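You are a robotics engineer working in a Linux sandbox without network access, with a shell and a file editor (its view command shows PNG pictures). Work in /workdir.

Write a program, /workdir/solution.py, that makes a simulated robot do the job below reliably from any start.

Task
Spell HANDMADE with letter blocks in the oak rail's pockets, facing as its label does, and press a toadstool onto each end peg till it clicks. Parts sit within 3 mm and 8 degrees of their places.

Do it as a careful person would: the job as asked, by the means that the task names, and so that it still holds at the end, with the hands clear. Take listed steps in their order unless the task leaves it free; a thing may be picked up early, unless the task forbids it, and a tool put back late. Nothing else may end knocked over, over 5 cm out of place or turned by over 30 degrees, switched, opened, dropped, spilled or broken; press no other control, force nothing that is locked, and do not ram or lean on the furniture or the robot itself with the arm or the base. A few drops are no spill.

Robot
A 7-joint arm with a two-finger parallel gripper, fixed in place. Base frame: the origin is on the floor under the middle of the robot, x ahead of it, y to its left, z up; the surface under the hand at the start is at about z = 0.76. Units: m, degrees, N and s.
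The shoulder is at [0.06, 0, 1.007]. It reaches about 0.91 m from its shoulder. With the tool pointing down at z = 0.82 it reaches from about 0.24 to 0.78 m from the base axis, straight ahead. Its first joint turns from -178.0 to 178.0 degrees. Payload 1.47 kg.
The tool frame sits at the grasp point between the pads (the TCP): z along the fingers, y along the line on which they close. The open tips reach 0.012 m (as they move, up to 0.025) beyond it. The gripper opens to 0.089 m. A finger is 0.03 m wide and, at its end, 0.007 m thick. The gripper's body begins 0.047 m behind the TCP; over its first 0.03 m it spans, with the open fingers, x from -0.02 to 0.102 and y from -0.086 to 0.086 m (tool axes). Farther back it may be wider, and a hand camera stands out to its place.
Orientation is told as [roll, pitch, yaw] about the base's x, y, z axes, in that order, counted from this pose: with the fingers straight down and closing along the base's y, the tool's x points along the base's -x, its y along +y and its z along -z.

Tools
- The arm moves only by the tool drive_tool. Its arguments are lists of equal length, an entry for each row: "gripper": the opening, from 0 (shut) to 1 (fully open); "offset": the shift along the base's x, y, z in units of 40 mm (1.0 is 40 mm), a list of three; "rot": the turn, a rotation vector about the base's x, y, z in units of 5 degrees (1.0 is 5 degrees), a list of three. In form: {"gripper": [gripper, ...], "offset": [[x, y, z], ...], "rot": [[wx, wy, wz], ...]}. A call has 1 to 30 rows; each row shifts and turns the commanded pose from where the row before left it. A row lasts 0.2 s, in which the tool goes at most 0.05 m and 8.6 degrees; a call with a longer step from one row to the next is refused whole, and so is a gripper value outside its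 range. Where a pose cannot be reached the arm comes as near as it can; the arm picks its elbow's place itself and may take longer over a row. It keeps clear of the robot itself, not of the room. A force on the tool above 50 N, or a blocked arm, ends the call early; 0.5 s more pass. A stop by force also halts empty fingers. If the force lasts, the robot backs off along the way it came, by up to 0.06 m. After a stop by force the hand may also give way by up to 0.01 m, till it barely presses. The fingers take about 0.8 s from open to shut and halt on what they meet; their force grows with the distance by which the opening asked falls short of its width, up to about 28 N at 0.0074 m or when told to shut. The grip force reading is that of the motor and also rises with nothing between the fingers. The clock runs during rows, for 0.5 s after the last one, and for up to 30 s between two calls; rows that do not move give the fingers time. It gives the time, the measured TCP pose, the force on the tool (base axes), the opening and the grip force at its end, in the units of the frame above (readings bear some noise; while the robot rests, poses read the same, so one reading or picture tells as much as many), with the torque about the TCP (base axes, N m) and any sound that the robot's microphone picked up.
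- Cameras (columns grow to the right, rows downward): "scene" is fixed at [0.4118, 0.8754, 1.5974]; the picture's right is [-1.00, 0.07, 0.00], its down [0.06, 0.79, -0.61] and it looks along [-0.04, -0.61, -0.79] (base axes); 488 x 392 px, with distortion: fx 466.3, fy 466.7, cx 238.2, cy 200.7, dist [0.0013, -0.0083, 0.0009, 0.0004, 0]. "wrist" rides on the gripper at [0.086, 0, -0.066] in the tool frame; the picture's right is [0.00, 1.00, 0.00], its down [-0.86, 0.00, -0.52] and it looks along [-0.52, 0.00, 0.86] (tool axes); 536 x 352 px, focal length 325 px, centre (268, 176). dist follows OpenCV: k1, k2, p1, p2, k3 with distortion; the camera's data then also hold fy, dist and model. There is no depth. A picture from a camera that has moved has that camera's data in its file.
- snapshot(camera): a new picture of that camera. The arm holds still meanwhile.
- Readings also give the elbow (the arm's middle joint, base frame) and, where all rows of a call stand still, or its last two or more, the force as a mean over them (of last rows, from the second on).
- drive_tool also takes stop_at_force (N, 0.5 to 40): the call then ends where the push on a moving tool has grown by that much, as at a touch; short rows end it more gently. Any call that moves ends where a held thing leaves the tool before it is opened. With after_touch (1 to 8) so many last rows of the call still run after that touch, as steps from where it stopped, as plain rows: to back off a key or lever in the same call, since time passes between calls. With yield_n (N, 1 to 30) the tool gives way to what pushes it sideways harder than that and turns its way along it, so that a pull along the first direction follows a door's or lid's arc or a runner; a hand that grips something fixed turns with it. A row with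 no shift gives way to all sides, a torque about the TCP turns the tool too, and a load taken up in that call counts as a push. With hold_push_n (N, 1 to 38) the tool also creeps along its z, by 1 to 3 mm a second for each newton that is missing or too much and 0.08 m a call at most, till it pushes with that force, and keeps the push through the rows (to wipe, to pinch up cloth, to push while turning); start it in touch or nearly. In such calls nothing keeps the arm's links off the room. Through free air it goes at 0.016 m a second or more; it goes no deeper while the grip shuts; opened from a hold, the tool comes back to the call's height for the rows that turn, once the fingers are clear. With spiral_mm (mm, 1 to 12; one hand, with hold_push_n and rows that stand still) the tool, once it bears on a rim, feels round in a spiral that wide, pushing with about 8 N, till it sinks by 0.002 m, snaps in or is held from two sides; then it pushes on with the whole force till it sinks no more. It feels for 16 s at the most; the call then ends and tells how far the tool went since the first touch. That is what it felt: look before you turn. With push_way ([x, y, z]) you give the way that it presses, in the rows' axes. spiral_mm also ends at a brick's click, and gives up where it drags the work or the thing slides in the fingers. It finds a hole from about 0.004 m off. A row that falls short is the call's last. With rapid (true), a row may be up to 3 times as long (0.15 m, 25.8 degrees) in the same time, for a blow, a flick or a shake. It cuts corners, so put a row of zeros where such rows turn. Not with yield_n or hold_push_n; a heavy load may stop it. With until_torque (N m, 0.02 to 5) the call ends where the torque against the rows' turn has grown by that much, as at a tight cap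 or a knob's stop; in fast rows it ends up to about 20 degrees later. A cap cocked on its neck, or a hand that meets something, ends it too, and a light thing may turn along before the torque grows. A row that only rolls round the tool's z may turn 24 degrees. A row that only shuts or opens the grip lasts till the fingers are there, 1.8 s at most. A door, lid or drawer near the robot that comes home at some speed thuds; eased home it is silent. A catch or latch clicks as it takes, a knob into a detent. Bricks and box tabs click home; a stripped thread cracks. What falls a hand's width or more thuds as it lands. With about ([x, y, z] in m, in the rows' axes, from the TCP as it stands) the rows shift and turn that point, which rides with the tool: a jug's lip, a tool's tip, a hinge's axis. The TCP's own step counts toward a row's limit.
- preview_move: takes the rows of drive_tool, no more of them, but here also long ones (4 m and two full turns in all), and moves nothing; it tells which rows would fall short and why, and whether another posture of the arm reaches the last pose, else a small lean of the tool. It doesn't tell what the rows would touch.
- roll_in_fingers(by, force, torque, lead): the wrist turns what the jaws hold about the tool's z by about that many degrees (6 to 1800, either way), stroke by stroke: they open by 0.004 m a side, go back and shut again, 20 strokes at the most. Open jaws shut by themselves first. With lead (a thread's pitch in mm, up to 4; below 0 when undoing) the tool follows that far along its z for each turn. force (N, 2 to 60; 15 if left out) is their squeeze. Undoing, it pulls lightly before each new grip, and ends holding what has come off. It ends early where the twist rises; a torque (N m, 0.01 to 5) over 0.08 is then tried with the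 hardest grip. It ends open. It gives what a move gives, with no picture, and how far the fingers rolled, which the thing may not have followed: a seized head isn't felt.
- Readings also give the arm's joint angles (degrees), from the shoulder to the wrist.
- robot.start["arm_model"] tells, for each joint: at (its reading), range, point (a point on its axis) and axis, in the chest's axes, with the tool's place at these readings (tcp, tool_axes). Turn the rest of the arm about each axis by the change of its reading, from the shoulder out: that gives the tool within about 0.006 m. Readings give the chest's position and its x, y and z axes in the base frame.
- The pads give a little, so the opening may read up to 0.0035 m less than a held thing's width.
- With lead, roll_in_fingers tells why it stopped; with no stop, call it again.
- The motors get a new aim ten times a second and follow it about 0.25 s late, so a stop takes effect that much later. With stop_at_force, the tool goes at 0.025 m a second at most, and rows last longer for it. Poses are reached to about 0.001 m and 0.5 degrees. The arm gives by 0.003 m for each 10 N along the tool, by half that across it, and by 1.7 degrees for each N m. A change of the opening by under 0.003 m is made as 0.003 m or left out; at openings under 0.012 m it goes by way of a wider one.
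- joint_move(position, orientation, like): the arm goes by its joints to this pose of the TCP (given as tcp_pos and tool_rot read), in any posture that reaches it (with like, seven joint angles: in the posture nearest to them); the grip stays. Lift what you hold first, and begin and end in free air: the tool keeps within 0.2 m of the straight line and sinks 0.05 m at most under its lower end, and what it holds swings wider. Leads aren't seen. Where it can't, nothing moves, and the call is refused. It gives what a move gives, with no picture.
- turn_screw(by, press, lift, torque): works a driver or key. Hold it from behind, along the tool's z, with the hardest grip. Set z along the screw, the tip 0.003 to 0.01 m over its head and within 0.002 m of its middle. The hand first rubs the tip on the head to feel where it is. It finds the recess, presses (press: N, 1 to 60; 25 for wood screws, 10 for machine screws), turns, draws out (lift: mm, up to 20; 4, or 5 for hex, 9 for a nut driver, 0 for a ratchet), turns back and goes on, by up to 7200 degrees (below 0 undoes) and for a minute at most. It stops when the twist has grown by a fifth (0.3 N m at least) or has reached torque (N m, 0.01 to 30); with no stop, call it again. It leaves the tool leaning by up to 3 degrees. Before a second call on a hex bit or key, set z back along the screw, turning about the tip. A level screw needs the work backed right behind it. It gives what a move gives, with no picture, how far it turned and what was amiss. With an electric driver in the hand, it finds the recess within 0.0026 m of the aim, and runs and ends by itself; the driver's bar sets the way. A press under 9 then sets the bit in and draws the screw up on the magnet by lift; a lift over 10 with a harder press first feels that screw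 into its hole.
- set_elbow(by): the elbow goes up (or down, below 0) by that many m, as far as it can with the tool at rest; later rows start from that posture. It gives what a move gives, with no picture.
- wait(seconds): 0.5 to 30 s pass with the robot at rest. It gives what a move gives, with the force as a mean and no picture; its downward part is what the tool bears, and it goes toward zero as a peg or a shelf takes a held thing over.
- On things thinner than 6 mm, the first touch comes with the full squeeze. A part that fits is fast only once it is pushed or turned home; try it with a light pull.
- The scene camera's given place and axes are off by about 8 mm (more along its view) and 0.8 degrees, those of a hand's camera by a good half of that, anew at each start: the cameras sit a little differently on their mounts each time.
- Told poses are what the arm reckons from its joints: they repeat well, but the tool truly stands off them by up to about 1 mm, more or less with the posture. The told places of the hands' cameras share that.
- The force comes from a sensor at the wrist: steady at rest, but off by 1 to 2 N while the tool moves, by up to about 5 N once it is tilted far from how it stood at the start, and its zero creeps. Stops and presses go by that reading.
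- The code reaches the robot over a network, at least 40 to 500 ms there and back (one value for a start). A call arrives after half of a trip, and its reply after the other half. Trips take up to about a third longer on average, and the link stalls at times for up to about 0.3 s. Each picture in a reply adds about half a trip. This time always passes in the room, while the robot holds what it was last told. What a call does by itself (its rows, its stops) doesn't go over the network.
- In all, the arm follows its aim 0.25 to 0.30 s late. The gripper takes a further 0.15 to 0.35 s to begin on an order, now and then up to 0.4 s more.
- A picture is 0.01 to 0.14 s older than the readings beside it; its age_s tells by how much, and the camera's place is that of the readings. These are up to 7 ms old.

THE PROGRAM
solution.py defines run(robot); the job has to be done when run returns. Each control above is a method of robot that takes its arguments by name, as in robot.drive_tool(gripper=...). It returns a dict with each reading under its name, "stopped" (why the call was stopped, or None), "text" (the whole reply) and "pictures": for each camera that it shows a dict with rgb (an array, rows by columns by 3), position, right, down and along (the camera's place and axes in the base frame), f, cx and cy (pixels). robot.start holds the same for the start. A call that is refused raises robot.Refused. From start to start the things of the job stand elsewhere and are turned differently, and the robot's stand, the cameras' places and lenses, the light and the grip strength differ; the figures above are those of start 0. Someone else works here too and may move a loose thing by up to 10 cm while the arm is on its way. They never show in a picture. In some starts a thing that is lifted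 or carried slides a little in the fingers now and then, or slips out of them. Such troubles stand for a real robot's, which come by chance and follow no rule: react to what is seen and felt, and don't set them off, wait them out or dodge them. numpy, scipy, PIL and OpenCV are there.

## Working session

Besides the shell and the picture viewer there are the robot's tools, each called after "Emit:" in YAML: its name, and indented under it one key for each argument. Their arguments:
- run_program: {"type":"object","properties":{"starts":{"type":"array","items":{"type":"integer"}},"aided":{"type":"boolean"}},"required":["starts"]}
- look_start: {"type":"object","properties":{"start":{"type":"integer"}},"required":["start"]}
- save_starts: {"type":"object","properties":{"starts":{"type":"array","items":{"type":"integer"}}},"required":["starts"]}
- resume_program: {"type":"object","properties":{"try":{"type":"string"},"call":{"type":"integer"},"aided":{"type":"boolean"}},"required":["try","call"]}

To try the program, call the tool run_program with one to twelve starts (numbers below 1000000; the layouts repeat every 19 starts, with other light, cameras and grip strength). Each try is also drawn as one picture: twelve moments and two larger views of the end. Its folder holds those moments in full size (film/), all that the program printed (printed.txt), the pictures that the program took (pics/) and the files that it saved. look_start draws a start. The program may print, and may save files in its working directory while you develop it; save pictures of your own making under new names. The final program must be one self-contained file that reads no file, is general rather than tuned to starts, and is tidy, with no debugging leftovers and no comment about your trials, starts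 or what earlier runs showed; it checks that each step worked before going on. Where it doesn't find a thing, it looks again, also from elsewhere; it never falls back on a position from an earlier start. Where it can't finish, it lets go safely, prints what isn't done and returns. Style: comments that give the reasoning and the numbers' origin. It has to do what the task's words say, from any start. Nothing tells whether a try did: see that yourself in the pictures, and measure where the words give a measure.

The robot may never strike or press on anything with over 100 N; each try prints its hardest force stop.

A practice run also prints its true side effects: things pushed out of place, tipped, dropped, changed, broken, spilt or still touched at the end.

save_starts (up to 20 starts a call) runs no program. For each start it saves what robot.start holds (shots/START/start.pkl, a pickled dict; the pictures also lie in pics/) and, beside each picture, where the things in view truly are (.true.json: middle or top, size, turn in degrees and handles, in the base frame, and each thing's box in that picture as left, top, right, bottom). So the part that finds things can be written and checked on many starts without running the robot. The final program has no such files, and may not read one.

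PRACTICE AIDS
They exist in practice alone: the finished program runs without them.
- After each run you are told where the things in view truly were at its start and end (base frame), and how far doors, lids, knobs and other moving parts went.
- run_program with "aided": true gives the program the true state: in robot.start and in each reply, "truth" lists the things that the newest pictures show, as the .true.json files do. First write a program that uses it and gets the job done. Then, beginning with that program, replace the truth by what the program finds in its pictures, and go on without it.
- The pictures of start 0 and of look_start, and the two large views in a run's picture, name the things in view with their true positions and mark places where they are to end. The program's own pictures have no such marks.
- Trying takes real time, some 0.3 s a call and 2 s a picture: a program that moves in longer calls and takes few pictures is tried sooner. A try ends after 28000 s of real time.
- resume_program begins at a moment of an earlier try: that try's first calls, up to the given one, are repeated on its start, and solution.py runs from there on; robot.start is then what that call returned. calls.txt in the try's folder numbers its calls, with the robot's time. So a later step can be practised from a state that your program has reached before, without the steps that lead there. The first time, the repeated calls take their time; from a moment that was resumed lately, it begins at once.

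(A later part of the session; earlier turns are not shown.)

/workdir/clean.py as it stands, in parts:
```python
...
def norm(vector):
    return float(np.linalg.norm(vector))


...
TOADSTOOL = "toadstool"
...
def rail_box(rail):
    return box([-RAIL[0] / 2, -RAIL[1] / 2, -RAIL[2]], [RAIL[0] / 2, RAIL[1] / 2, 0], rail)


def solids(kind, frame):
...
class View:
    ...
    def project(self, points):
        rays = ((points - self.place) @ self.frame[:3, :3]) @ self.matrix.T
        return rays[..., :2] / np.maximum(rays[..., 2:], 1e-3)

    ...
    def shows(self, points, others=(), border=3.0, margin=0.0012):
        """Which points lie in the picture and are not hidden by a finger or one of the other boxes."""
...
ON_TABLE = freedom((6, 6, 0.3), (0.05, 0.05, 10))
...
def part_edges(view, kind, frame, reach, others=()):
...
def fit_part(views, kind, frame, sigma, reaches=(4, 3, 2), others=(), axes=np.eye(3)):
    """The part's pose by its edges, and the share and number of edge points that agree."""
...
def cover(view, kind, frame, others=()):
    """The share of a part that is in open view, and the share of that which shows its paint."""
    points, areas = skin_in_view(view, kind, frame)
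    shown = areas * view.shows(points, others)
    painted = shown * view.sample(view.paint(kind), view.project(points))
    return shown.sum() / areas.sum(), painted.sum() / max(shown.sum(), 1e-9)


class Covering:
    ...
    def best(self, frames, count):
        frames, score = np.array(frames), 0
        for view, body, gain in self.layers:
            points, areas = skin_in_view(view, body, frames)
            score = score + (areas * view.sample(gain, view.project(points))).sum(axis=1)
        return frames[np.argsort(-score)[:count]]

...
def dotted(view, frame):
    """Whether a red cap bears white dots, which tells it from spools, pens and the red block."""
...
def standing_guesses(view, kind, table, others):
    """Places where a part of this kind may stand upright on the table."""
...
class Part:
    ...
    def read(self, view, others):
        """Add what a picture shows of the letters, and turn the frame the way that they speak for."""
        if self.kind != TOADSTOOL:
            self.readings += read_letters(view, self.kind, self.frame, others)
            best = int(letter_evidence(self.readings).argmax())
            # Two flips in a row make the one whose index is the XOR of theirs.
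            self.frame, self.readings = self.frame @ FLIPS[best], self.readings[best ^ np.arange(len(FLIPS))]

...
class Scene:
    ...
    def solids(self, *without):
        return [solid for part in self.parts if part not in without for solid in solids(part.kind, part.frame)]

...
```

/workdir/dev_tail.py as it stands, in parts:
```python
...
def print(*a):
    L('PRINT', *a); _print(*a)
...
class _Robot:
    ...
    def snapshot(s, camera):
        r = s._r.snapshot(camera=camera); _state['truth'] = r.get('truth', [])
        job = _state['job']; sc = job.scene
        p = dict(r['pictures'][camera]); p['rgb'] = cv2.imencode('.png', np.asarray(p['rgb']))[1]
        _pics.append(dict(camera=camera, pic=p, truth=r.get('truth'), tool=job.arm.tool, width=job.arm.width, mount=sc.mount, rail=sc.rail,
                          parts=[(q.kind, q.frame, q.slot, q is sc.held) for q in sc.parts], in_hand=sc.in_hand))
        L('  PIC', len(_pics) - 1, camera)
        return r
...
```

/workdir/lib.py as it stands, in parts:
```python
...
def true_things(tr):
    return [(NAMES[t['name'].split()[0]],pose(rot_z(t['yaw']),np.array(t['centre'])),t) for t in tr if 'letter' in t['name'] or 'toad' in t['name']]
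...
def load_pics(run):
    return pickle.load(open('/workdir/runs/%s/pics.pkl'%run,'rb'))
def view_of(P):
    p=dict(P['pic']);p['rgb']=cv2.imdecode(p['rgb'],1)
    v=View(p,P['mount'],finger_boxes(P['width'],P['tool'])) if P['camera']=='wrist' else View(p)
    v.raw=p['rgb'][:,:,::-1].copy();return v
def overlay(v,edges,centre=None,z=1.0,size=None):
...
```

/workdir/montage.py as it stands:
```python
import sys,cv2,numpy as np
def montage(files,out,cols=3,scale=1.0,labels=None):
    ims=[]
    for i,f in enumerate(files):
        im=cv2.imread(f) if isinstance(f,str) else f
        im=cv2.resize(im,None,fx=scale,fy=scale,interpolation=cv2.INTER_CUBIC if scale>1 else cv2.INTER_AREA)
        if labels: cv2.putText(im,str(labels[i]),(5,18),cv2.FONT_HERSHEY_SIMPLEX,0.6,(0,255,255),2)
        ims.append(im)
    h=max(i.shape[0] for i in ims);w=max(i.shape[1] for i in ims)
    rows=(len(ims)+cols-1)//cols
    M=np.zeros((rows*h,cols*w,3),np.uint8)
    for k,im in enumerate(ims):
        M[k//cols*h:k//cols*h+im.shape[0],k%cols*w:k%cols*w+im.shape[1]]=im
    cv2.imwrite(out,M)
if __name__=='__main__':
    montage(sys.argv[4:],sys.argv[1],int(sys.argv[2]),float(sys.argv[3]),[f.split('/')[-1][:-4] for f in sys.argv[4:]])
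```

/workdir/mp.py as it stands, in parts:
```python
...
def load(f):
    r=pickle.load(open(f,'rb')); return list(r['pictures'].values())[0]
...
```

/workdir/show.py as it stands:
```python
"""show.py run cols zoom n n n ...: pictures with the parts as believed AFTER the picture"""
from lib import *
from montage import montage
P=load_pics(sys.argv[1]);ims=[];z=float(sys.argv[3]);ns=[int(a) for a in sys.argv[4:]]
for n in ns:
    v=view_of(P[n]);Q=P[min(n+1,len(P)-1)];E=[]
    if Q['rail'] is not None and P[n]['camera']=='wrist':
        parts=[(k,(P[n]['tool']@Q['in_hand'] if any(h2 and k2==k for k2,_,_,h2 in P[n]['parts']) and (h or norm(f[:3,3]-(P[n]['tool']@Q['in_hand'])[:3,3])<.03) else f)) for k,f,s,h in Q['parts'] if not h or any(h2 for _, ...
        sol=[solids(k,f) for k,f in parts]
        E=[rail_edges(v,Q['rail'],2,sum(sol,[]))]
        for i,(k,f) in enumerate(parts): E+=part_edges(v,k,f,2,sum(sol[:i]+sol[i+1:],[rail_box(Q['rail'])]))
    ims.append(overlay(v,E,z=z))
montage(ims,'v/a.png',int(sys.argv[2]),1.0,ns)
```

```bash
cd /workdir; cat > t23.py <<'E'
from lib import *
from montage import montage
ims=[];lab=[]
for run in ['015_start2','015_start4','015_start10','015_start12','015_start13','015_start8']:
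    P=load_pics(run); best={}
    for i,p in enumerate(P):
        if p['camera']!='wrist': continue
        for t in p['truth'] or []:
            if 'toad' in t['name'] and t.get('tilt',0)>15 and not any(h for *_,h in p['parts']):
                c=np.array(t['centre']); key=(round(t['tilt']/10),tuple((c[:2]*20).round()))
                pos=np.array(p['pic']['position']); d=norm(pos-c)
                best.setdefault(key,[]).append((d,i,t))
    for key,l in best.items():
        l.sort(key=lambda a:a[0]); print(run,key,len(l),[(i,round(d,2),t['tilt']) for d,i,t in l[:4]], l[0][2]['centre'])
        n=0
        for d,i,t in l:
            v=view_of(P[i]); c=v.project(np.array(t['centre']))
            if (c>25).all() and (c<v.size-25).all() and v.shows(np.array([t['centre']]))[0]:
                ims.append(overlay(v,[],c,z=d*14,size=(200,200)));lab.append('%s %d t%d'%(run[9:],i,t['tilt']));n+=1
                if n==2: break
montage(ims,'v/a.png',6,1.0,lab)
E
python3 t23.py
```

```text
015_start2 (14, (np.float64(2.0), np.float64(13.0))) 92 [(47, 0.19, 135), (81, 0.2, 135), (55, 0.2, 135), (88, 0.21, 135)] [0.102, 0.626, 0.783]
015_start4 (12, (np.float64(2.0), np.float64(9.0))) 166 [(14, 0.17, 122), (16, 0.21, 122), (17, 0.21, 122), (28, 0.25, 122)] [0.107, 0.467, 0.781]
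015_start4 (18, (np.float64(7.0), np.float64(7.0))) 78 [(103, 0.18, 180), (109, 0.18, 180), (107, 0.19, 180), (38, 0.19, 180)] [0.354, 0.341, 0.779]
015_start4 (17, (np.float64(7.0), np.float64(7.0))) 2 [(105, 0.18, 166), (104, 0.19, 166)] [0.349, 0.341, 0.783]
015_start4 (16, (np.float64(7.0), np.float64(7.0))) 81 [(179, 0.17, 159), (187, 0.18, 159), (177, 0.18, 159), (189, 0.18, 159)] [0.347, 0.345, 0.782]
015_start10 (18, (np.float64(4.0), np.float64(8.0))) 183 [(120, 0.17, 180), (126, 0.19, 180), (123, 0.19, 180), (156, 0.19, 180)] [0.183, 0.417, 0.779]
015_start10 (7, (np.float64(3.0), np.float64(9.0))) 3 [(212, 0.21, 71), (213, 0.25, 71), (217, 0.31, 71)] [0.154, 0.445, 0.778]
015_start12 (18, (np.float64(2.0), np.float64(10.0))) 120 [(133, 0.19, 180), (144, 0.19, 180), (123, 0.19, 180), (119, 0.19, 180)] [0.096, 0.524, 0.779]
015_start13 (18, (np.float64(4.0), np.float64(11.0))) 123 [(60, 0.16, 180), (76, 0.16, 180), (66, 0.16, 180), (127, 0.16, 180)] [0.204, 0.568, 0.779]
015_start8 (18, (np.float64(3.0), np.float64(9.0))) 156 [(98, 0.18, 180), (42, 0.19, 180), (164, 0.19, 180), (80, 0.19, 180)] [0.148, 0.473, 0.779]
```

View /workdir/v/a.png

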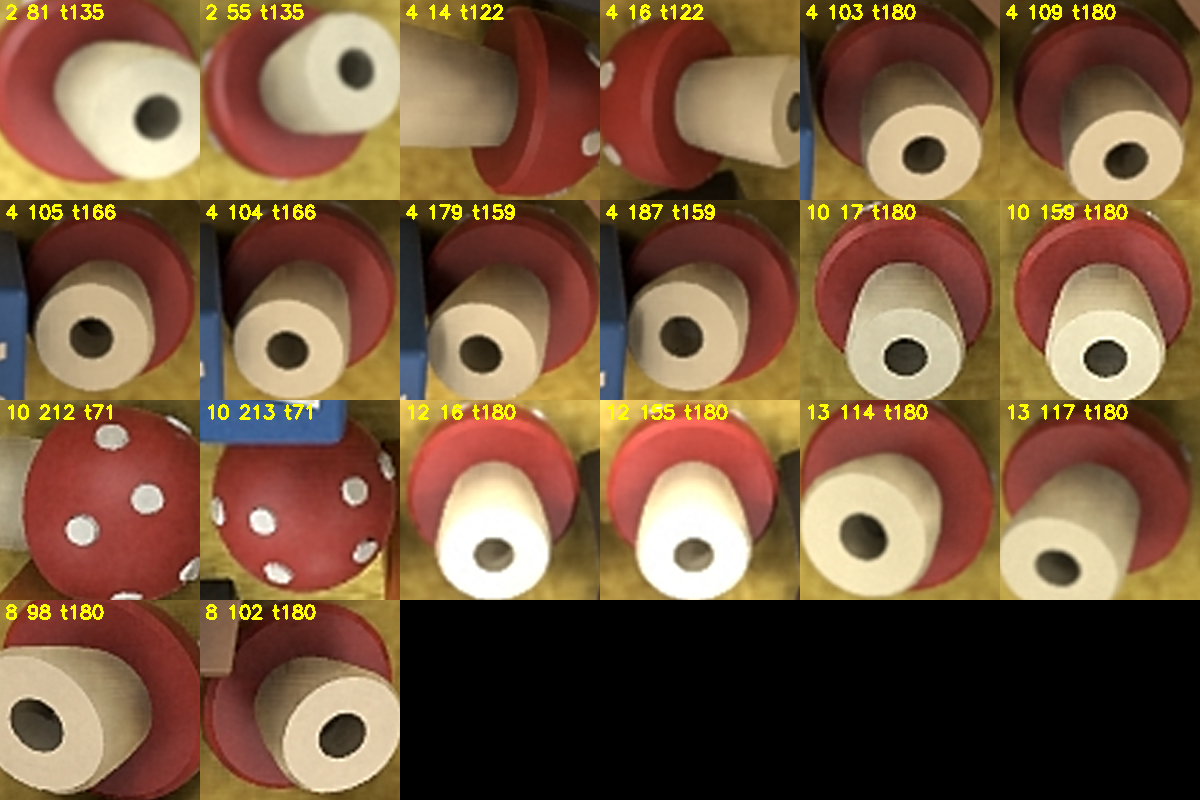

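```bash
cd /workdir; grep -n -m1 -A22 "FILL 8" runs/015_start4/log.txt | cut -c1-200; echo ...; grep -n -m1 -A16 "PICK A" runs/015_start4/log.txt | cut -c1-200; echo ...; grep -n -m1 -A16 "PICK A \[-124.5" runs/015_start10/log.txt | cut -c1-200
```

```text
52:FILL 8 toadstool cpu 9
53- PICK toadstool [-243.1 -158.9  -16.4][ 0.  -0.  42.3] lean 0->0 w 0.038 0.054 goal [-203.     0.    23.5][  0.   0. 100.] 8 cpu 10
54-    go t=50.8 n=17  tcp [141.5 420.6 861.1] F [-0.3, -0.2, 0.0] w 0.0541 J [-7  0 13]  
55-  PIC 13 wrist
56-    railfit [0. 0. 0.][0. 0. 0.] share 0.00 n 0 worth 0
57-    go t=55.1 n=15 {'stop_at_force': 3.5} tcp [142.5 419.5 796.9] F [0.0, -0.2, -0.1] w 0.0541 J [-13   4   8]  
58-    go t=56.9 n=1  tcp [142.5 419.6 797. ] F [-0.1, 0.0, -0.1] w 0.0 J [-13   4   8]  
59-    go t=58.4 n=1  tcp [142.5 419.6 797. ] F [-0.1, -0.1, -0.1] w 0.0536 J [-13   4   8]  
60-    go t=59.7 n=3  tcp [143.1 419.4 861.3] F [0.0, 0.0, -0.2] w 0.0536 J [-12   0  10]  
61-  PIC 14 wrist
62-    railfit [0. 0. 0.][0. 0. 0.] share 0.00 n 0 worth 0
63-    GONE toadstool None [-241.4 -158.2  -16.4][-0.   0.  45.1]
64-PRINT toadstool: the fingers didn't close on it as they should
65- PUT_BACK
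66-FILL 8 toadstool cpu 11
67- SEARCH
68-    go t=63.3 n=11  tcp [ 120.2  442.5 1000.6] F [0.0, 0.2, -0.1] w 0.0887 J [-18   7 -58]  
69-  PIC 15 wrist
70- EXAMINE
71-    go t=67.0 n=11  tcp [ 96.8 450.  893.9] F [-0.1, 0.1, -0.1] w 0.0887 J [ -14    2 -125]  
72-  PIC 16 wrist
73-    railfit [1.3 0.6 0. ][ 0.  0. -0.] share 1.00 n 20 worth 20
74-    go t=74.4 n=30  tcp [126.2 446.6 893.4] F [0.1, -0.4, -0.6] w 0.0887 J [-11   0 108]  
...
474: PICK A [-55.4 -88.1 -15.8][  0.1   0.1 132.7] lean 0->0 w 0.022 0.038 goal [-110.    0.   13.][0. 0. 0.] 1 cpu 63
475-    go t=596.4 n=20  tcp [322.8 331.4 872.9] F [0.1, -0.2, -0.3] w 0.0376 J [124  -3 -33]  
476-  PIC 103 wrist
477-    railfit [-0.2  0.6 -0.4][ 0.  0. -0.] share 0.98 n 121 worth 115
478-    go t=600.2 n=15 {'stop_at_force': 3.5} tcp [322.7 332.5 826.7] F [-1.2, -0.8, 2.1] w 0.0384 J [124  11 -43]  stopped in row 12: the force on the tool changed by as much as was asked; the comma
479-    go t=601.5 n=3  tcp [322.4 332.8 891.7] F [-0.3, -0.1, -0.5] w 0.0376 J [120  -6 -30]  
480-  PIC 104 wrist
481-    railfit [ 0.3  0.1 -0.2][0.  0.  0.1] share 0.97 n 149 worth 137
482-PRINT A: the fingers didn't close on it as they should
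483- PUT_BACK
484-FILL 1 A cpu 64
485- PICK A [-56.8 -89.8 -15.5][  0.1   0.1 135.6] lean 10->10 w 0.022 0.038 goal [-110.    0.   13.][0. 0. 0.] 1 cpu 64
486-    go t=604.0 n=4  tcp [320.3 319.3 871.3] F [-0.3, 0.1, -0.1] w 0.0376 J [120 -11 -33]  
487-  PIC 105 wrist
488-    railfit [-0.1 -0.5  0.4][ 0.   0.  -0.4] share 0.78 n 125 worth 44
489-    go t=607.6 n=15 {'stop_at_force': 3.5} tcp [320.9 325.9 829. ] F [1.5, -1.0, -0.1] w 0.0376 J [102  10 -49]  stopped in row 11: the force on the tool changed by as much as was asked; the comma
490-    go t=609.0 n=3  tcp [320.6 314.6 893.1] F [-0.3, -0.1, -0.7] w 0.0376 J [122 -16 -30]  
...
626: PICK A [-124.5   -7.3   24.6][ 0.2 -0.3 73.1] lean 0->0 w 0.022 0.038 goal [-110.    0.   13.][0. 0. 0.] 1 cpu 91
627-    go t=811.8 n=13  tcp [302.3 455.  913.5] F [-0.2, -0.1, 1.0] w 0.0385 J [ 50 -16  44]  
628-  PIC 143 wrist
629-    railfit [-0.3  0.2  0.1][ 0.  0. -0.] share 0.77 n 179 worth 114
630-    go t=815.7 n=15 {'stop_at_force': 3.5} tcp [301.9 455.  862.2] F [-0.1, -0.6, 1.8] w 0.0385 J [ 47 -21  47]  stopped in row 13: the force on the tool changed by as much as was asked; the comma
631-    go t=817.0 n=3  tcp [301.5 454.3 927. ] F [-0.3, -0.3, 1.2] w 0.0385 J [ 50 -14  43]  
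632-  PIC 144 wrist
633-    railfit [ 0.  -0.3  0. ][ 0.  0. -0.] share 0.82 n 187 worth 146
634-PRINT A: the fingers didn't close on it as they should
635- PUT_BACK
636-FILL 1 A cpu 92
637- PICK A [-124.5   -7.4   24.5][ 0.2 -0.3 74. ] lean 10->10 w 0.022 0.038 goal [-110.    0.   13.][0. 0. 0.] 1 cpu 92
638-    go t=819.0 n=3  tcp [291.1 447.6 912.3] F [-0.5, -0.1, 1.2] w 0.0385 J [ 51 -16  46]  
639-  PIC 145 wrist
640-    railfit [0.  0.1 0.1][ 0.  0. -0.] share 0.71 n 188 worth 113
641-    go t=823.0 n=16 {'stop_at_force': 3.5} tcp [298.1 452.7 862.9] F [-0.2, -0.4, 1.6] w 0.0385 J [ 46 -26  52]  stopped in row 14: the force on the tool changed by as much as was asked; the comma
642-    go t=824.2 n=3  tcp [288.3 447.1 926.5] F [-0.4, 0.0, 1.3] w 0.0385 J [ 51 -13  43]  
```

```bash
cd /workdir; python3 - <<'E'
from lib import *
from montage import montage
ims=[];lab=[]
for run,ns in (('015_start4',(13,14,103)),('015_start10',(143,144,145))):
    P=load_pics(run)
    for n in ns:
        v=view_of(P[n]); Q=P[n+1]
        sol=[solids(k,f) for k,f,s,h in Q['parts']]
        E=[]
        for i,(k,f,s,h) in enumerate(Q['parts']): E+=part_edges(v,k,f,2,sum(sol[:i]+sol[i+1:],[rail_box(Q['rail'])]))
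        ims.append(overlay(v,E,z=1));lab.append('%s %d'%(run[9:],n))
        print(run,n,[(t['name'][:12],np.round(t['centre'],3).tolist(),t.get('tilt')) for t in P[n]['truth'] if norm(np.array(t['centre'])[:2]-P[n]['tool'][:2,3])<0.08])
montage(ims,'v/a.png',3,1.0,lab)
E
```

```text
015_start4 13 [('purple lette', [0.206, 0.454, 0.785], 0), ('wooden toads', [0.142, 0.421, 0.783], 0), ('black letter', [0.148, 0.488, 0.785], 0)]
015_start4 14 [('purple lette', [0.206, 0.454, 0.785], 0), ('wooden toads', [0.107, 0.467, 0.781], 122), ('black letter', [0.148, 0.488, 0.785], 0)]
015_start4 103 [('blue letter ', [0.322, 0.335, 0.785], 0), ('wooden toads', [0.354, 0.341, 0.779], 180), ('teal letter ', [0.297, 0.262, 0.785], 0)]
015_start10 143 [('red letter b', [0.287, 0.483, 0.815], 9), ('blue letter ', [0.305, 0.456, 0.825], 0), ('wooden toads', [0.254, 0.516, 0.824], 0)]
015_start10 144 [('red letter b', [0.289, 0.482, 0.813], 0), ('blue letter ', [0.305, 0.456, 0.825], 0), ('wooden toads', [0.254, 0.516, 0.824], 0)]
015_start10 145 [('red letter b', [0.289, 0.482, 0.813], 0), ('blue letter ', [0.305, 0.456, 0.825], 0), ('wooden toads', [0.254, 0.516, 0.824], 0)]
```

View /workdir/v/a.png

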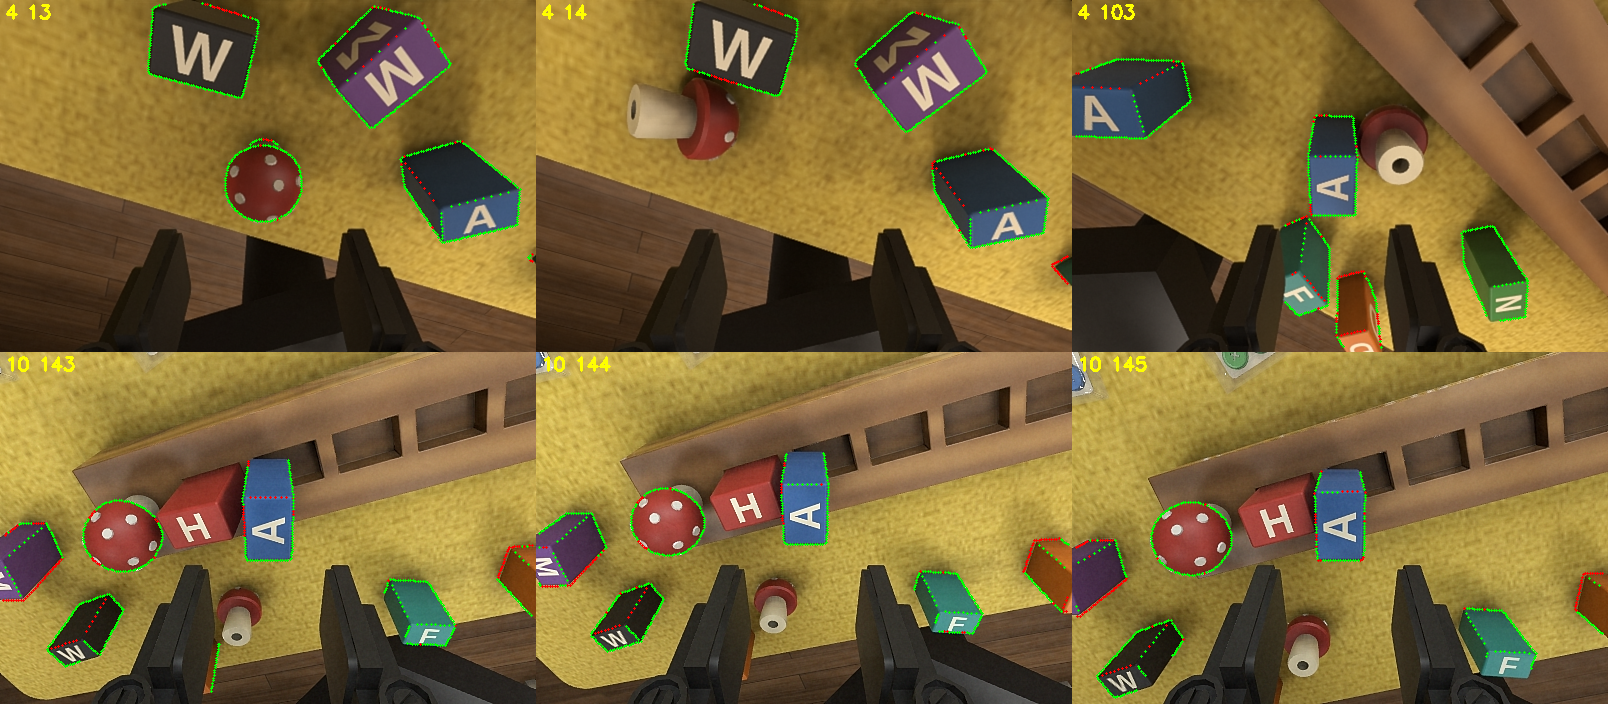

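```bash
cd /workdir; sed -n 1,45p runs/015_start4/calls.txt | cut -c1-150 | tail -20; cat > solution.py <<'E'
import numpy as np, cv2
def show(r):
    print(r['text'][:400].replace('\n',' | '))
    for t in r.get('truth',[]):
        if 'toad' in t['name']: print(t['centre'],t.get('tilt'))
def run(robot):
    show(robot.start)
    show(robot.snapshot(camera='wrist'))
    for g in (0.55,0.5,0.45,0.42,0.38,0.0):
        r=robot.drive_tool(gripper=[g],offset=[[0,0,0]],rot=[[0,0,0]]); print(g,r['gripper_width'],r['gripper_force'],r['wrist_force'])
        r=robot.snapshot(camera='wrist')
        print([(t['centre'],t.get('tilt')) for t in r.get('truth',[]) if 'toad' in t['name']])
E
```

```text
26 39.0 s snapshot
27 50.8 s drive_tool
28 51.0 s snapshot
29 55.1 s drive_tool
30 56.9 s drive_tool
31 58.4 s drive_tool
32 59.7 s drive_tool
33 59.9 s snapshot
34 63.3 s drive_tool
35 63.5 s snapshot
36 67.0 s drive_tool
37 67.2 s snapshot
38 74.4 s drive_tool
39 75.7 s drive_tool
40 75.9 s snapshot
41 83.4 s drive_tool
42 83.6 s snapshot
43 87.6 s drive_tool
44 89.7 s drive_tool
45 89.9 s snapshot
```

Emit:
resume_program:
  try: "015_start4"
  call: 29
  aided: true

```text
start 4: the program ran to its end; ended at 65 s after 13 calls; force stops 0; side effects: none; picture: runs/016_start4/film.png
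truly, at the start (base frame, m): oak sign rail middle [0.423, 0.356, 0.785], turned -46.0 degrees; red letter block middle [0.649, 0.142, 0.785], turned -16.0 degrees; blue letter block middle [0.322, 0.335, 0.785], turned 87.0 degrees; green letter block middle [0.421, 0.247, 0.785], turned 100.0 degrees; orange letter block middle [0.332, 0.206, 0.785], turned 106.0 degrees; purple letter block middle [0.206, 0.454, 0.785], turned -159.0 degrees; blue letter block middle [0.229, 0.377, 0.785], turned -6.0 degrees; orange letter block middle [0.586, 0.138, 0.785], turned -54.0 degrees; pink letter block middle [0.522, 0.365, 0.785], turned -164.0 degrees; wooden toadstool middle [0.142, 0.421, 0.783], turned -26.0 degrees; wooden toadstool middle [0.416, 0.16, 0.783], turned 159.0 degrees; black letter block middle [0.148, 0.488, 0.785], turned -39.0 degrees; teal letter block middle [0.297, 0.262, 0.785], turned -65.0 degrees
truly, at the end (base frame, m): oak sign rail middle [0.423, 0.356, 0.785], turned -46.0 degrees; red letter block middle [0.649, 0.142, 0.785], turned -16.0 degrees; blue letter block middle [0.322, 0.335, 0.785], turned 87.0 degrees; green letter block middle [0.421, 0.247, 0.785], turned 100.0 degrees; orange letter block middle [0.332, 0.206, 0.785], turned 106.0 degrees; purple letter block middle [0.206, 0.454, 0.785], turned -159.0 degrees; blue letter block middle [0.229, 0.377, 0.785], turned -6.0 degrees; orange letter block middle [0.586, 0.138, 0.785], turned -54.0 degrees; pink letter block middle [0.522, 0.365, 0.785], turned -164.0 degrees; wooden toadstool middle [0.107, 0.467, 0.781], turned 89.0 degrees; wooden toadstool middle [0.416, 0.16, 0.783], turned 159.0 degrees; black letter block middle [0.148, 0.488, 0.785], turned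 -39.0 degrees; teal letter block middle [0.297, 0.262, 0.785], turned -65.0 degrees; bag of carded blue buttons middle [0.339, 0.658, 0.765], turned -50.0 degrees; bag of carded green buttons middle [0.429, 0.55, 0.765], turned -31.0 degrees; bag of carded red buttons middle [0.314, 0.774, 0.765], turned -41.0 degrees
time: 55.1 | tcp_pos: [0.1423, 0.4196, 0.7968] | tool_rot: [0.2, 0.0, -111.2] | wrist_force: [0.0, -0.2, -0.1] | torque: [0.01, 0.0, 0.01] | gripper_width: 0.0541 | gripper_force: 0.1 | joint angles: [91.7, 9.6, -12.6, 137.4, 3.5, 33.3, 7.6] | elbow: [0.0679, 0.0989, 1.287] | joints allow a turn about the tool's z of: [190.0, -190.0] | chest position: [0.0, 0.0001, 1.007] | chest axes: [[1.0, 0.0, 0.0], [0.0, 1.0, 0.0]
[0.107, 0.467, 0.781] 122
[0.416, 0.16, 0.783] 0
taken
[0.107, 0.467, 0.781] 122
[0.416, 0.16, 0.783] 0
0.55 0.0488 0.0 [-0.1, -0.1, 0.0]
[([0.107, 0.467, 0.781], 122), ([0.416, 0.16, 0.783], 0)]
0.5 0.0449 0.1 [0.0, -0.1, -0.1]
[([0.107, 0.467, 0.781], 122), ([0.416, 0.16, 0.783], 0)]
0.45 0.0399 0.1 [0.0, -0.1, -0.1]
[([0.107, 0.467, 0.781], 122), ([0.416, 0.16, 0.783], 0)]
0.42 0.0367 0.0 [0.0, 0.0, -0.1]
[([0.107, 0.467, 0.781], 122), ([0.416, 0.16, 0.783], 0)]
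0.38 0.034 0.0 [-0.1, -0.1, -0.1]
[([0.107, 0.467, 0.781], 122), ([0.416, 0.16, 0.783], 0)]
0.0 0.0 22.9 [0.1, 0.1, -0.2]
[([0.107, 0.467, 0.781], 122), ([0.416, 0.16, 0.783], 0)]
```

```bash
cd /workdir; grep -n -B12 -m1 "PICK toadstool \[-27.1" runs/015_start8/log.txt | cut -c1-170; grep -n -B12 -m1 "PICK toadstool \[-31.1" runs/015_start10/log.txt | cut -c1-170; grep -n "GONE" runs/015_start10/log.txt | cut -c1-120; grep -n -B3 "blocked" runs/015_start8/log.txt | cut -c1-200 | head -12
```

```text
115-   FIT any_pose toadstool [-169.4  281.9  -15. ][-122.6 -114.2  -12.2] moved [-0.5 -3.9  2.9] share 0.42 n 75 err [288.  190.4   4.9] yaw 41/-76 tilt 165/180
116-   FIT any_pose toadstool [-168.5  281.9  -15. ][-158.3   51.7    3.5] moved [ 0.2 -2.8  3.7] share 0.43 n 77 err [288.6 189.8   5. ] yaw -80/-76 tilt 166/180
117-   FIT any_pose toadstool [-168.7  282.1  -15.4][-113.  -130.7  -15.3] moved [ 0.2 -3.6  4.3] share 0.42 n 76 err [288.6 190.1   4.6] yaw 54/-76 tilt 168/180
118-   FIT identify toadstool [-170.   282.7  -15.8][-162.6  -77.2   -0. ] moved [ 0.5 -1.7  0.2] share 0.29 n 54 err [288.1 191.4   4.1] yaw 6/-76 tilt 180/180
119-    go t=131.3 n=30  tcp [271.7 331.6 944.1] F [0.2, -0.2, 0.2] w 0.0887 J [115 -63 -62]  
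120-    go t=132.7 n=3  tcp [259.9 312.  947.1] F [0.4, -0.3, 0.3] w 0.0887 J [118 -63 -76]  
121-  PIC 27 wrist
122-    go t=138.4 n=19  tcp [472.2 261.  942.1] F [0.2, -0.1, 0.3] w 0.0887 J [100 -56  26]  
123-  PIC 28 wrist
124-    go t=142.5 n=13  tcp [ 531.6  113.3 1045.7] F [0.0, -0.4, 0.2] w 0.0887 J [101 -38  86]  
125-  PIC 29 wrist
126-    NEW toadstool [-27.1 303.7 -15.7][-0.  -0.  46.3]
127: PICK toadstool [-27.1 303.7 -15.7][-0.  -0.  46.3] lean 15->15 w 0.038 0.054 goal [-203.     0.    23.5][  0.   0. 140.] 8 cpu 19
133-    go t=152.7 n=9  tcp [ 133.9  318.1 1032.7] F [-0.3, -0.4, 0.2] w 0.0884 J [  30   17 -166]  
134-  PIC 34 wrist
135-    go t=160.3 n=30  tcp [ 300.6  203.  1032.5] F [0.0, -0.1, 0.0] w 0.0884 J [46 27 19]  
136-    go t=164.3 n=17  tcp [ 349.1  108.2 1032.9] F [0.2, -0.3, 0.2] w 0.0884 J [ 47  28 123]  
137-  PIC 35 wrist
138-    go t=167.4 n=9  tcp [ 563.5 -101.1 1032.8] F [-0.1, 0.0, 0.4] w 0.0884 J [108  16 111]  
139-  PIC 36 wrist
140-    go t=170.4 n=8  tcp [726.8 124.6 999.9] F [-0.1, -0.1, 0.3] w 0.0884 J [123  36 127]  
141-  PIC 37 wrist
142-    go t=173.8 n=7  tcp [ 567.4  318.1 1018.8] F [-0.2, -0.3, 0.2] w 0.0884 J [122  25 137]  
143-  PIC 38 wrist
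144-    NEW toadstool [-31.1 293.2 -15.9][ 0.  -0.  49.4]
145: PICK toadstool [-31.1 293.2 -15.9][ 0.  -0.  49.4] lean 25->25 w 0.038 0.054 goal [-203.     0.    23.5][  0.   0. 160.] 8 cpu 24
149:    GONE toadstool None [-31.1 293.2 -15.9][ 0.  -0.  49.4]
317:    GONE N None [ 135.4 -132.3  -15.1][ -0.   -0.  -59.1]
533:    GONE H 0 [-154.    0.   13.][0. 0. 0.]
580-    go t=754.3 n=7  tcp [ 129.2  543.  1029.6] F [0.2, -0.1, 0.0] w 0.0887 J [140  10 121]  
581-  PIC 133 wrist
582-    go t=762.2 n=30  tcp [ -92.2  515.  1033. ] F [0.0, -0.3, 0.0] w 0.0887 J [148  14 -96]  
583:    go t=763.8 n=5  tcp [-112.3  507.4 1033.3] F [0.0, 0.3, -0.3] w 0.0887 J [ 152   12 -115]  stopped in row 5: the arm was blocked (arm near the robot's body); the commanded pose is now the meas
584:PRINT toadstool: stopped in row 5: the arm was blocked (arm near the robot's body); the commanded pose is now the measured one
--
664-    go t=868.8 n=7  tcp [ 128.5  544.5 1030.4] F [0.3, 0.1, 0.0] w 0.0887 J [141  10 121]  
665-  PIC 153 wrist
666-    go t=876.8 n=30  tcp [ -92.7  512.9 1033.5] F [-0.3, -0.1, -0.1] w 0.0887 J [148  13 -95]  
667:    go t=878.4 n=5  tcp [-113.3  504.7 1033.3] F [-0.4, 0.1, 0.0] w 0.0887 J [ 153   12 -115]  stopped in row 5: the arm was blocked (arm near the robot's body); the commanded pose is now the meas
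668:PRINT toadstool: stopped in row 5: the arm was blocked (arm near the robot's body); the commanded pose is now the measured one
```

```bash
cd /workdir; python3 show.py 015_start8 3 1 29 30 31; cp v/a.png v/b.png; python3 show.py 015_start10 3 1 38 39 40; python3 -c "
import cv2,numpy as np
a=cv2.imread('v/b.png');b=cv2.imread('v/a.png');cv2.imwrite('v/a.png',np.vstack([a,b]))"
```

```text
(no output)
```

View /workdir/v/a.png

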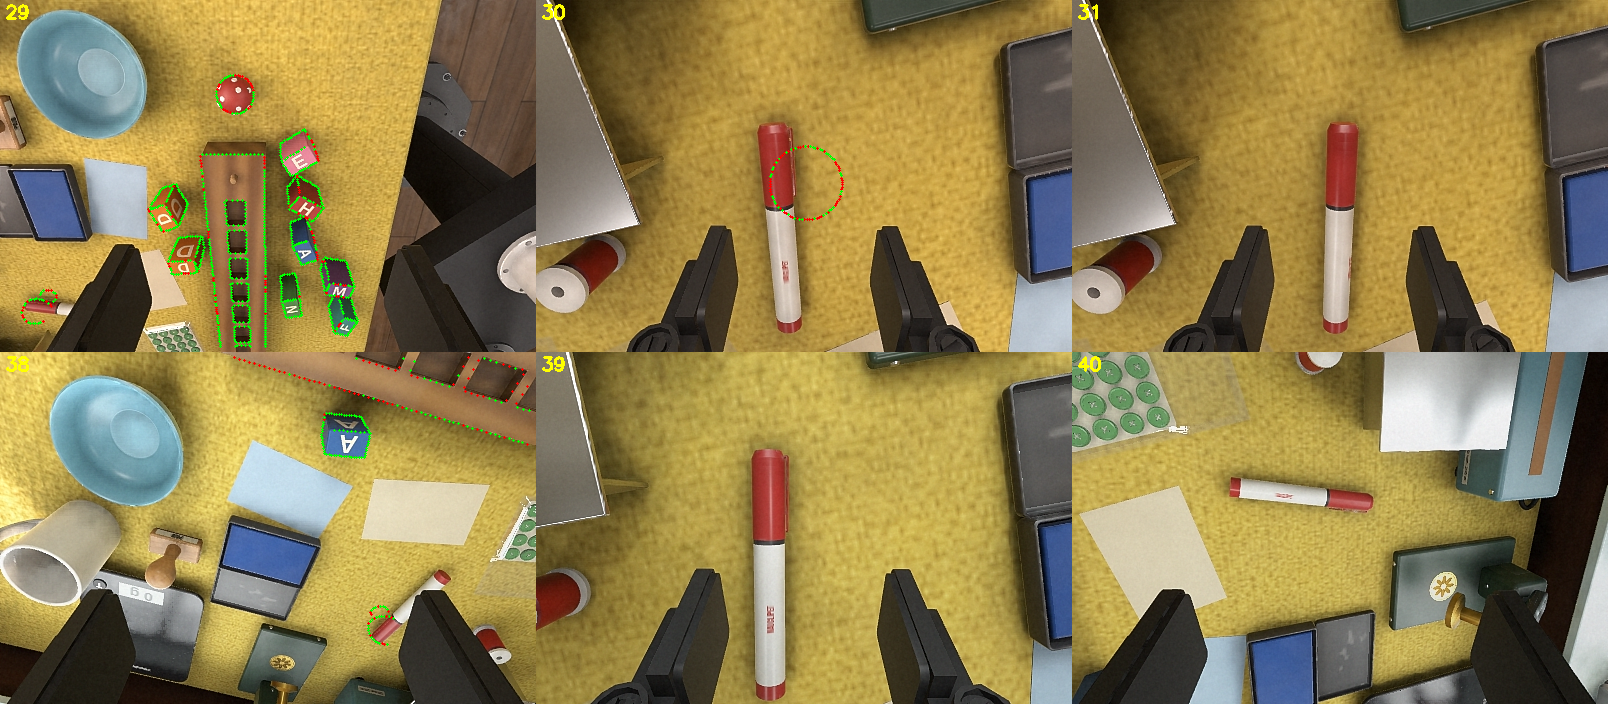

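```bash
cd /workdir; python3 - <<'E'
import re,glob,numpy as np
for f in sorted(glob.glob('runs/01[45]*/log.txt')):
    J=np.array([[int(a) for a in m.split()] for m in re.findall(r' J \[([-\d ]+)\]',open(f).read())])
    print(f[5:-8],J.min(0),J.max(0),end=' | ')
E
python3 - <<'E'
import pickle
s=pickle.load(open('/workdir/shots/0/start.pkl','rb')) if __import__('os').path.exists('/workdir/shots/0/start.pkl') else pickle.load(open('/workdir/shots/1/start.pkl','rb'))
print(); print(s['arm_model']['range'])
E
cat > t24.py <<'E'
"""numbers of standing toadstool candidates, true and false"""
from lib import *
import os
from multiprocessing import Pool
def one(run):
    P=load_pics(run); out=[]
    rail=next(p['rail'] for p in P if p['rail'] is not None); mount=P[-1]['mount']
    for i,p in enumerate(P[:60]):
        if p['camera']!='wrist' or any(h for *_,h in p['parts']): continue
        if run.startswith('014') and i>14: break
        p['mount']=mount; v=view_of(p); others=[rail_box(rail)]
        T=[(k,f,t) for k,f,t in true_things(p['truth']) if k==TOADSTOOL]
        for g in standing_guesses(v,TOADSTOOL,rail[2,3]-0.04,others):
            fr,share,count=fit_part([v],TOADSTOOL,g,ON_TABLE,(5,4,3,2),others)
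            shown,painted=cover(v,TOADSTOOL,fr,others)
            if dotted(v,fr) and share>0.55 and count>25 and painted>0.42:
                d=min([norm((f-fr)[:3,3]) for k,f,t in T]+[1])
                out.append((d<0.008,share,count,painted,shown,norm(fr[:3,3]-v.place),run,i,d))
    return out
if __name__=='__main__':
    runs=[r for r in sorted(os.listdir('runs')) if r.startswith(('014','015'))]
    R=sum(Pool(2).map(one,runs),[])
    t=np.array([r[1:6] for r in R if r[0]]); print(len(t)); print(np.percentile(t,[0,2,10,50,90],axis=0))
    for r in R:
        if not r[0]: print(np.round(r[1:6],2),r[6:8],round(r[8],3))
E
time python3 t24.py
```

```text
014_start19 [ -63  -13 -149] [ 26  38 152] | 014_start20 [ -44  -61 -139] [ 88  31 157] | 014_start24 [ -37  -52 -133] [ 46  18 152] | 014_start25 [ -22  -29 -140] [ 36  22 148] | 014_start37 [ -24  -33 -144] [ 51  17 161] | 014_start38 [ -52  -20 -147] [ 38  30 153] | 014_start44 [ -60  -12 -140] [ 11  48 155] | 014_start56 [ -43  -17 -143] [ 28  32 150] | 014_start63 [-111  -16 -145] [ 15  52 148] | 014_start75 [-103  -35 -148] [  6  66 152] | 014_start82 [ -56  -20 -150] [ 23  31 151] | 014_start94 [-104  -11 -143] [  9  49 153] | 015_start10 [ -43  -50 -172] [160  64 168] | 015_start12 [ -27  -84 -175] [155  99 176] | 015_start13 [ -47  -67 -155] [158  44 171] | 015_start2 [ -23 -116 -135] [156  16 176] | 015_start4 [ -60  -50 -159] [159  93 172] | 015_start8 [   1  -74 -171] [163  92 175] | 
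[[-175.0, 175.0], [-116.0, 118.0], [-175.0, 175.0], [-3.0, 181.0], [-175.0, 175.0], [-95.0, 178.0], [-175.0, 175.0]]
202
[[ 0.65 26.    0.63  0.61  0.16]
 [ 0.74 31.    0.67  0.71  0.16]
 [ 0.8  36.    0.71  1.    0.24]
 [ 0.87 43.    0.79  1.    0.36]
 [ 0.93 88.    0.85  1.    0.49]]
[ 0.68 27.    0.51  0.57  0.36] ('014_start75', 3) 0.185
[ 0.58 33.    0.44  0.88  0.31] ('015_start10', 8) 0.014
[ 0.75 27.    0.45  0.81  0.47] ('015_start10', 38) 0.442
[ 0.61 33.    0.51  1.    0.52] ('015_start4', 24) 0.014
[ 0.64 28.    0.5   1.    0.51] ('015_start4', 37) 0.02
[ 0.65 26.    0.46  0.96  0.63] ('015_start8', 29) 0.418
real	0m12.613s
user	0m23.311s
sys	0m0.813s
```

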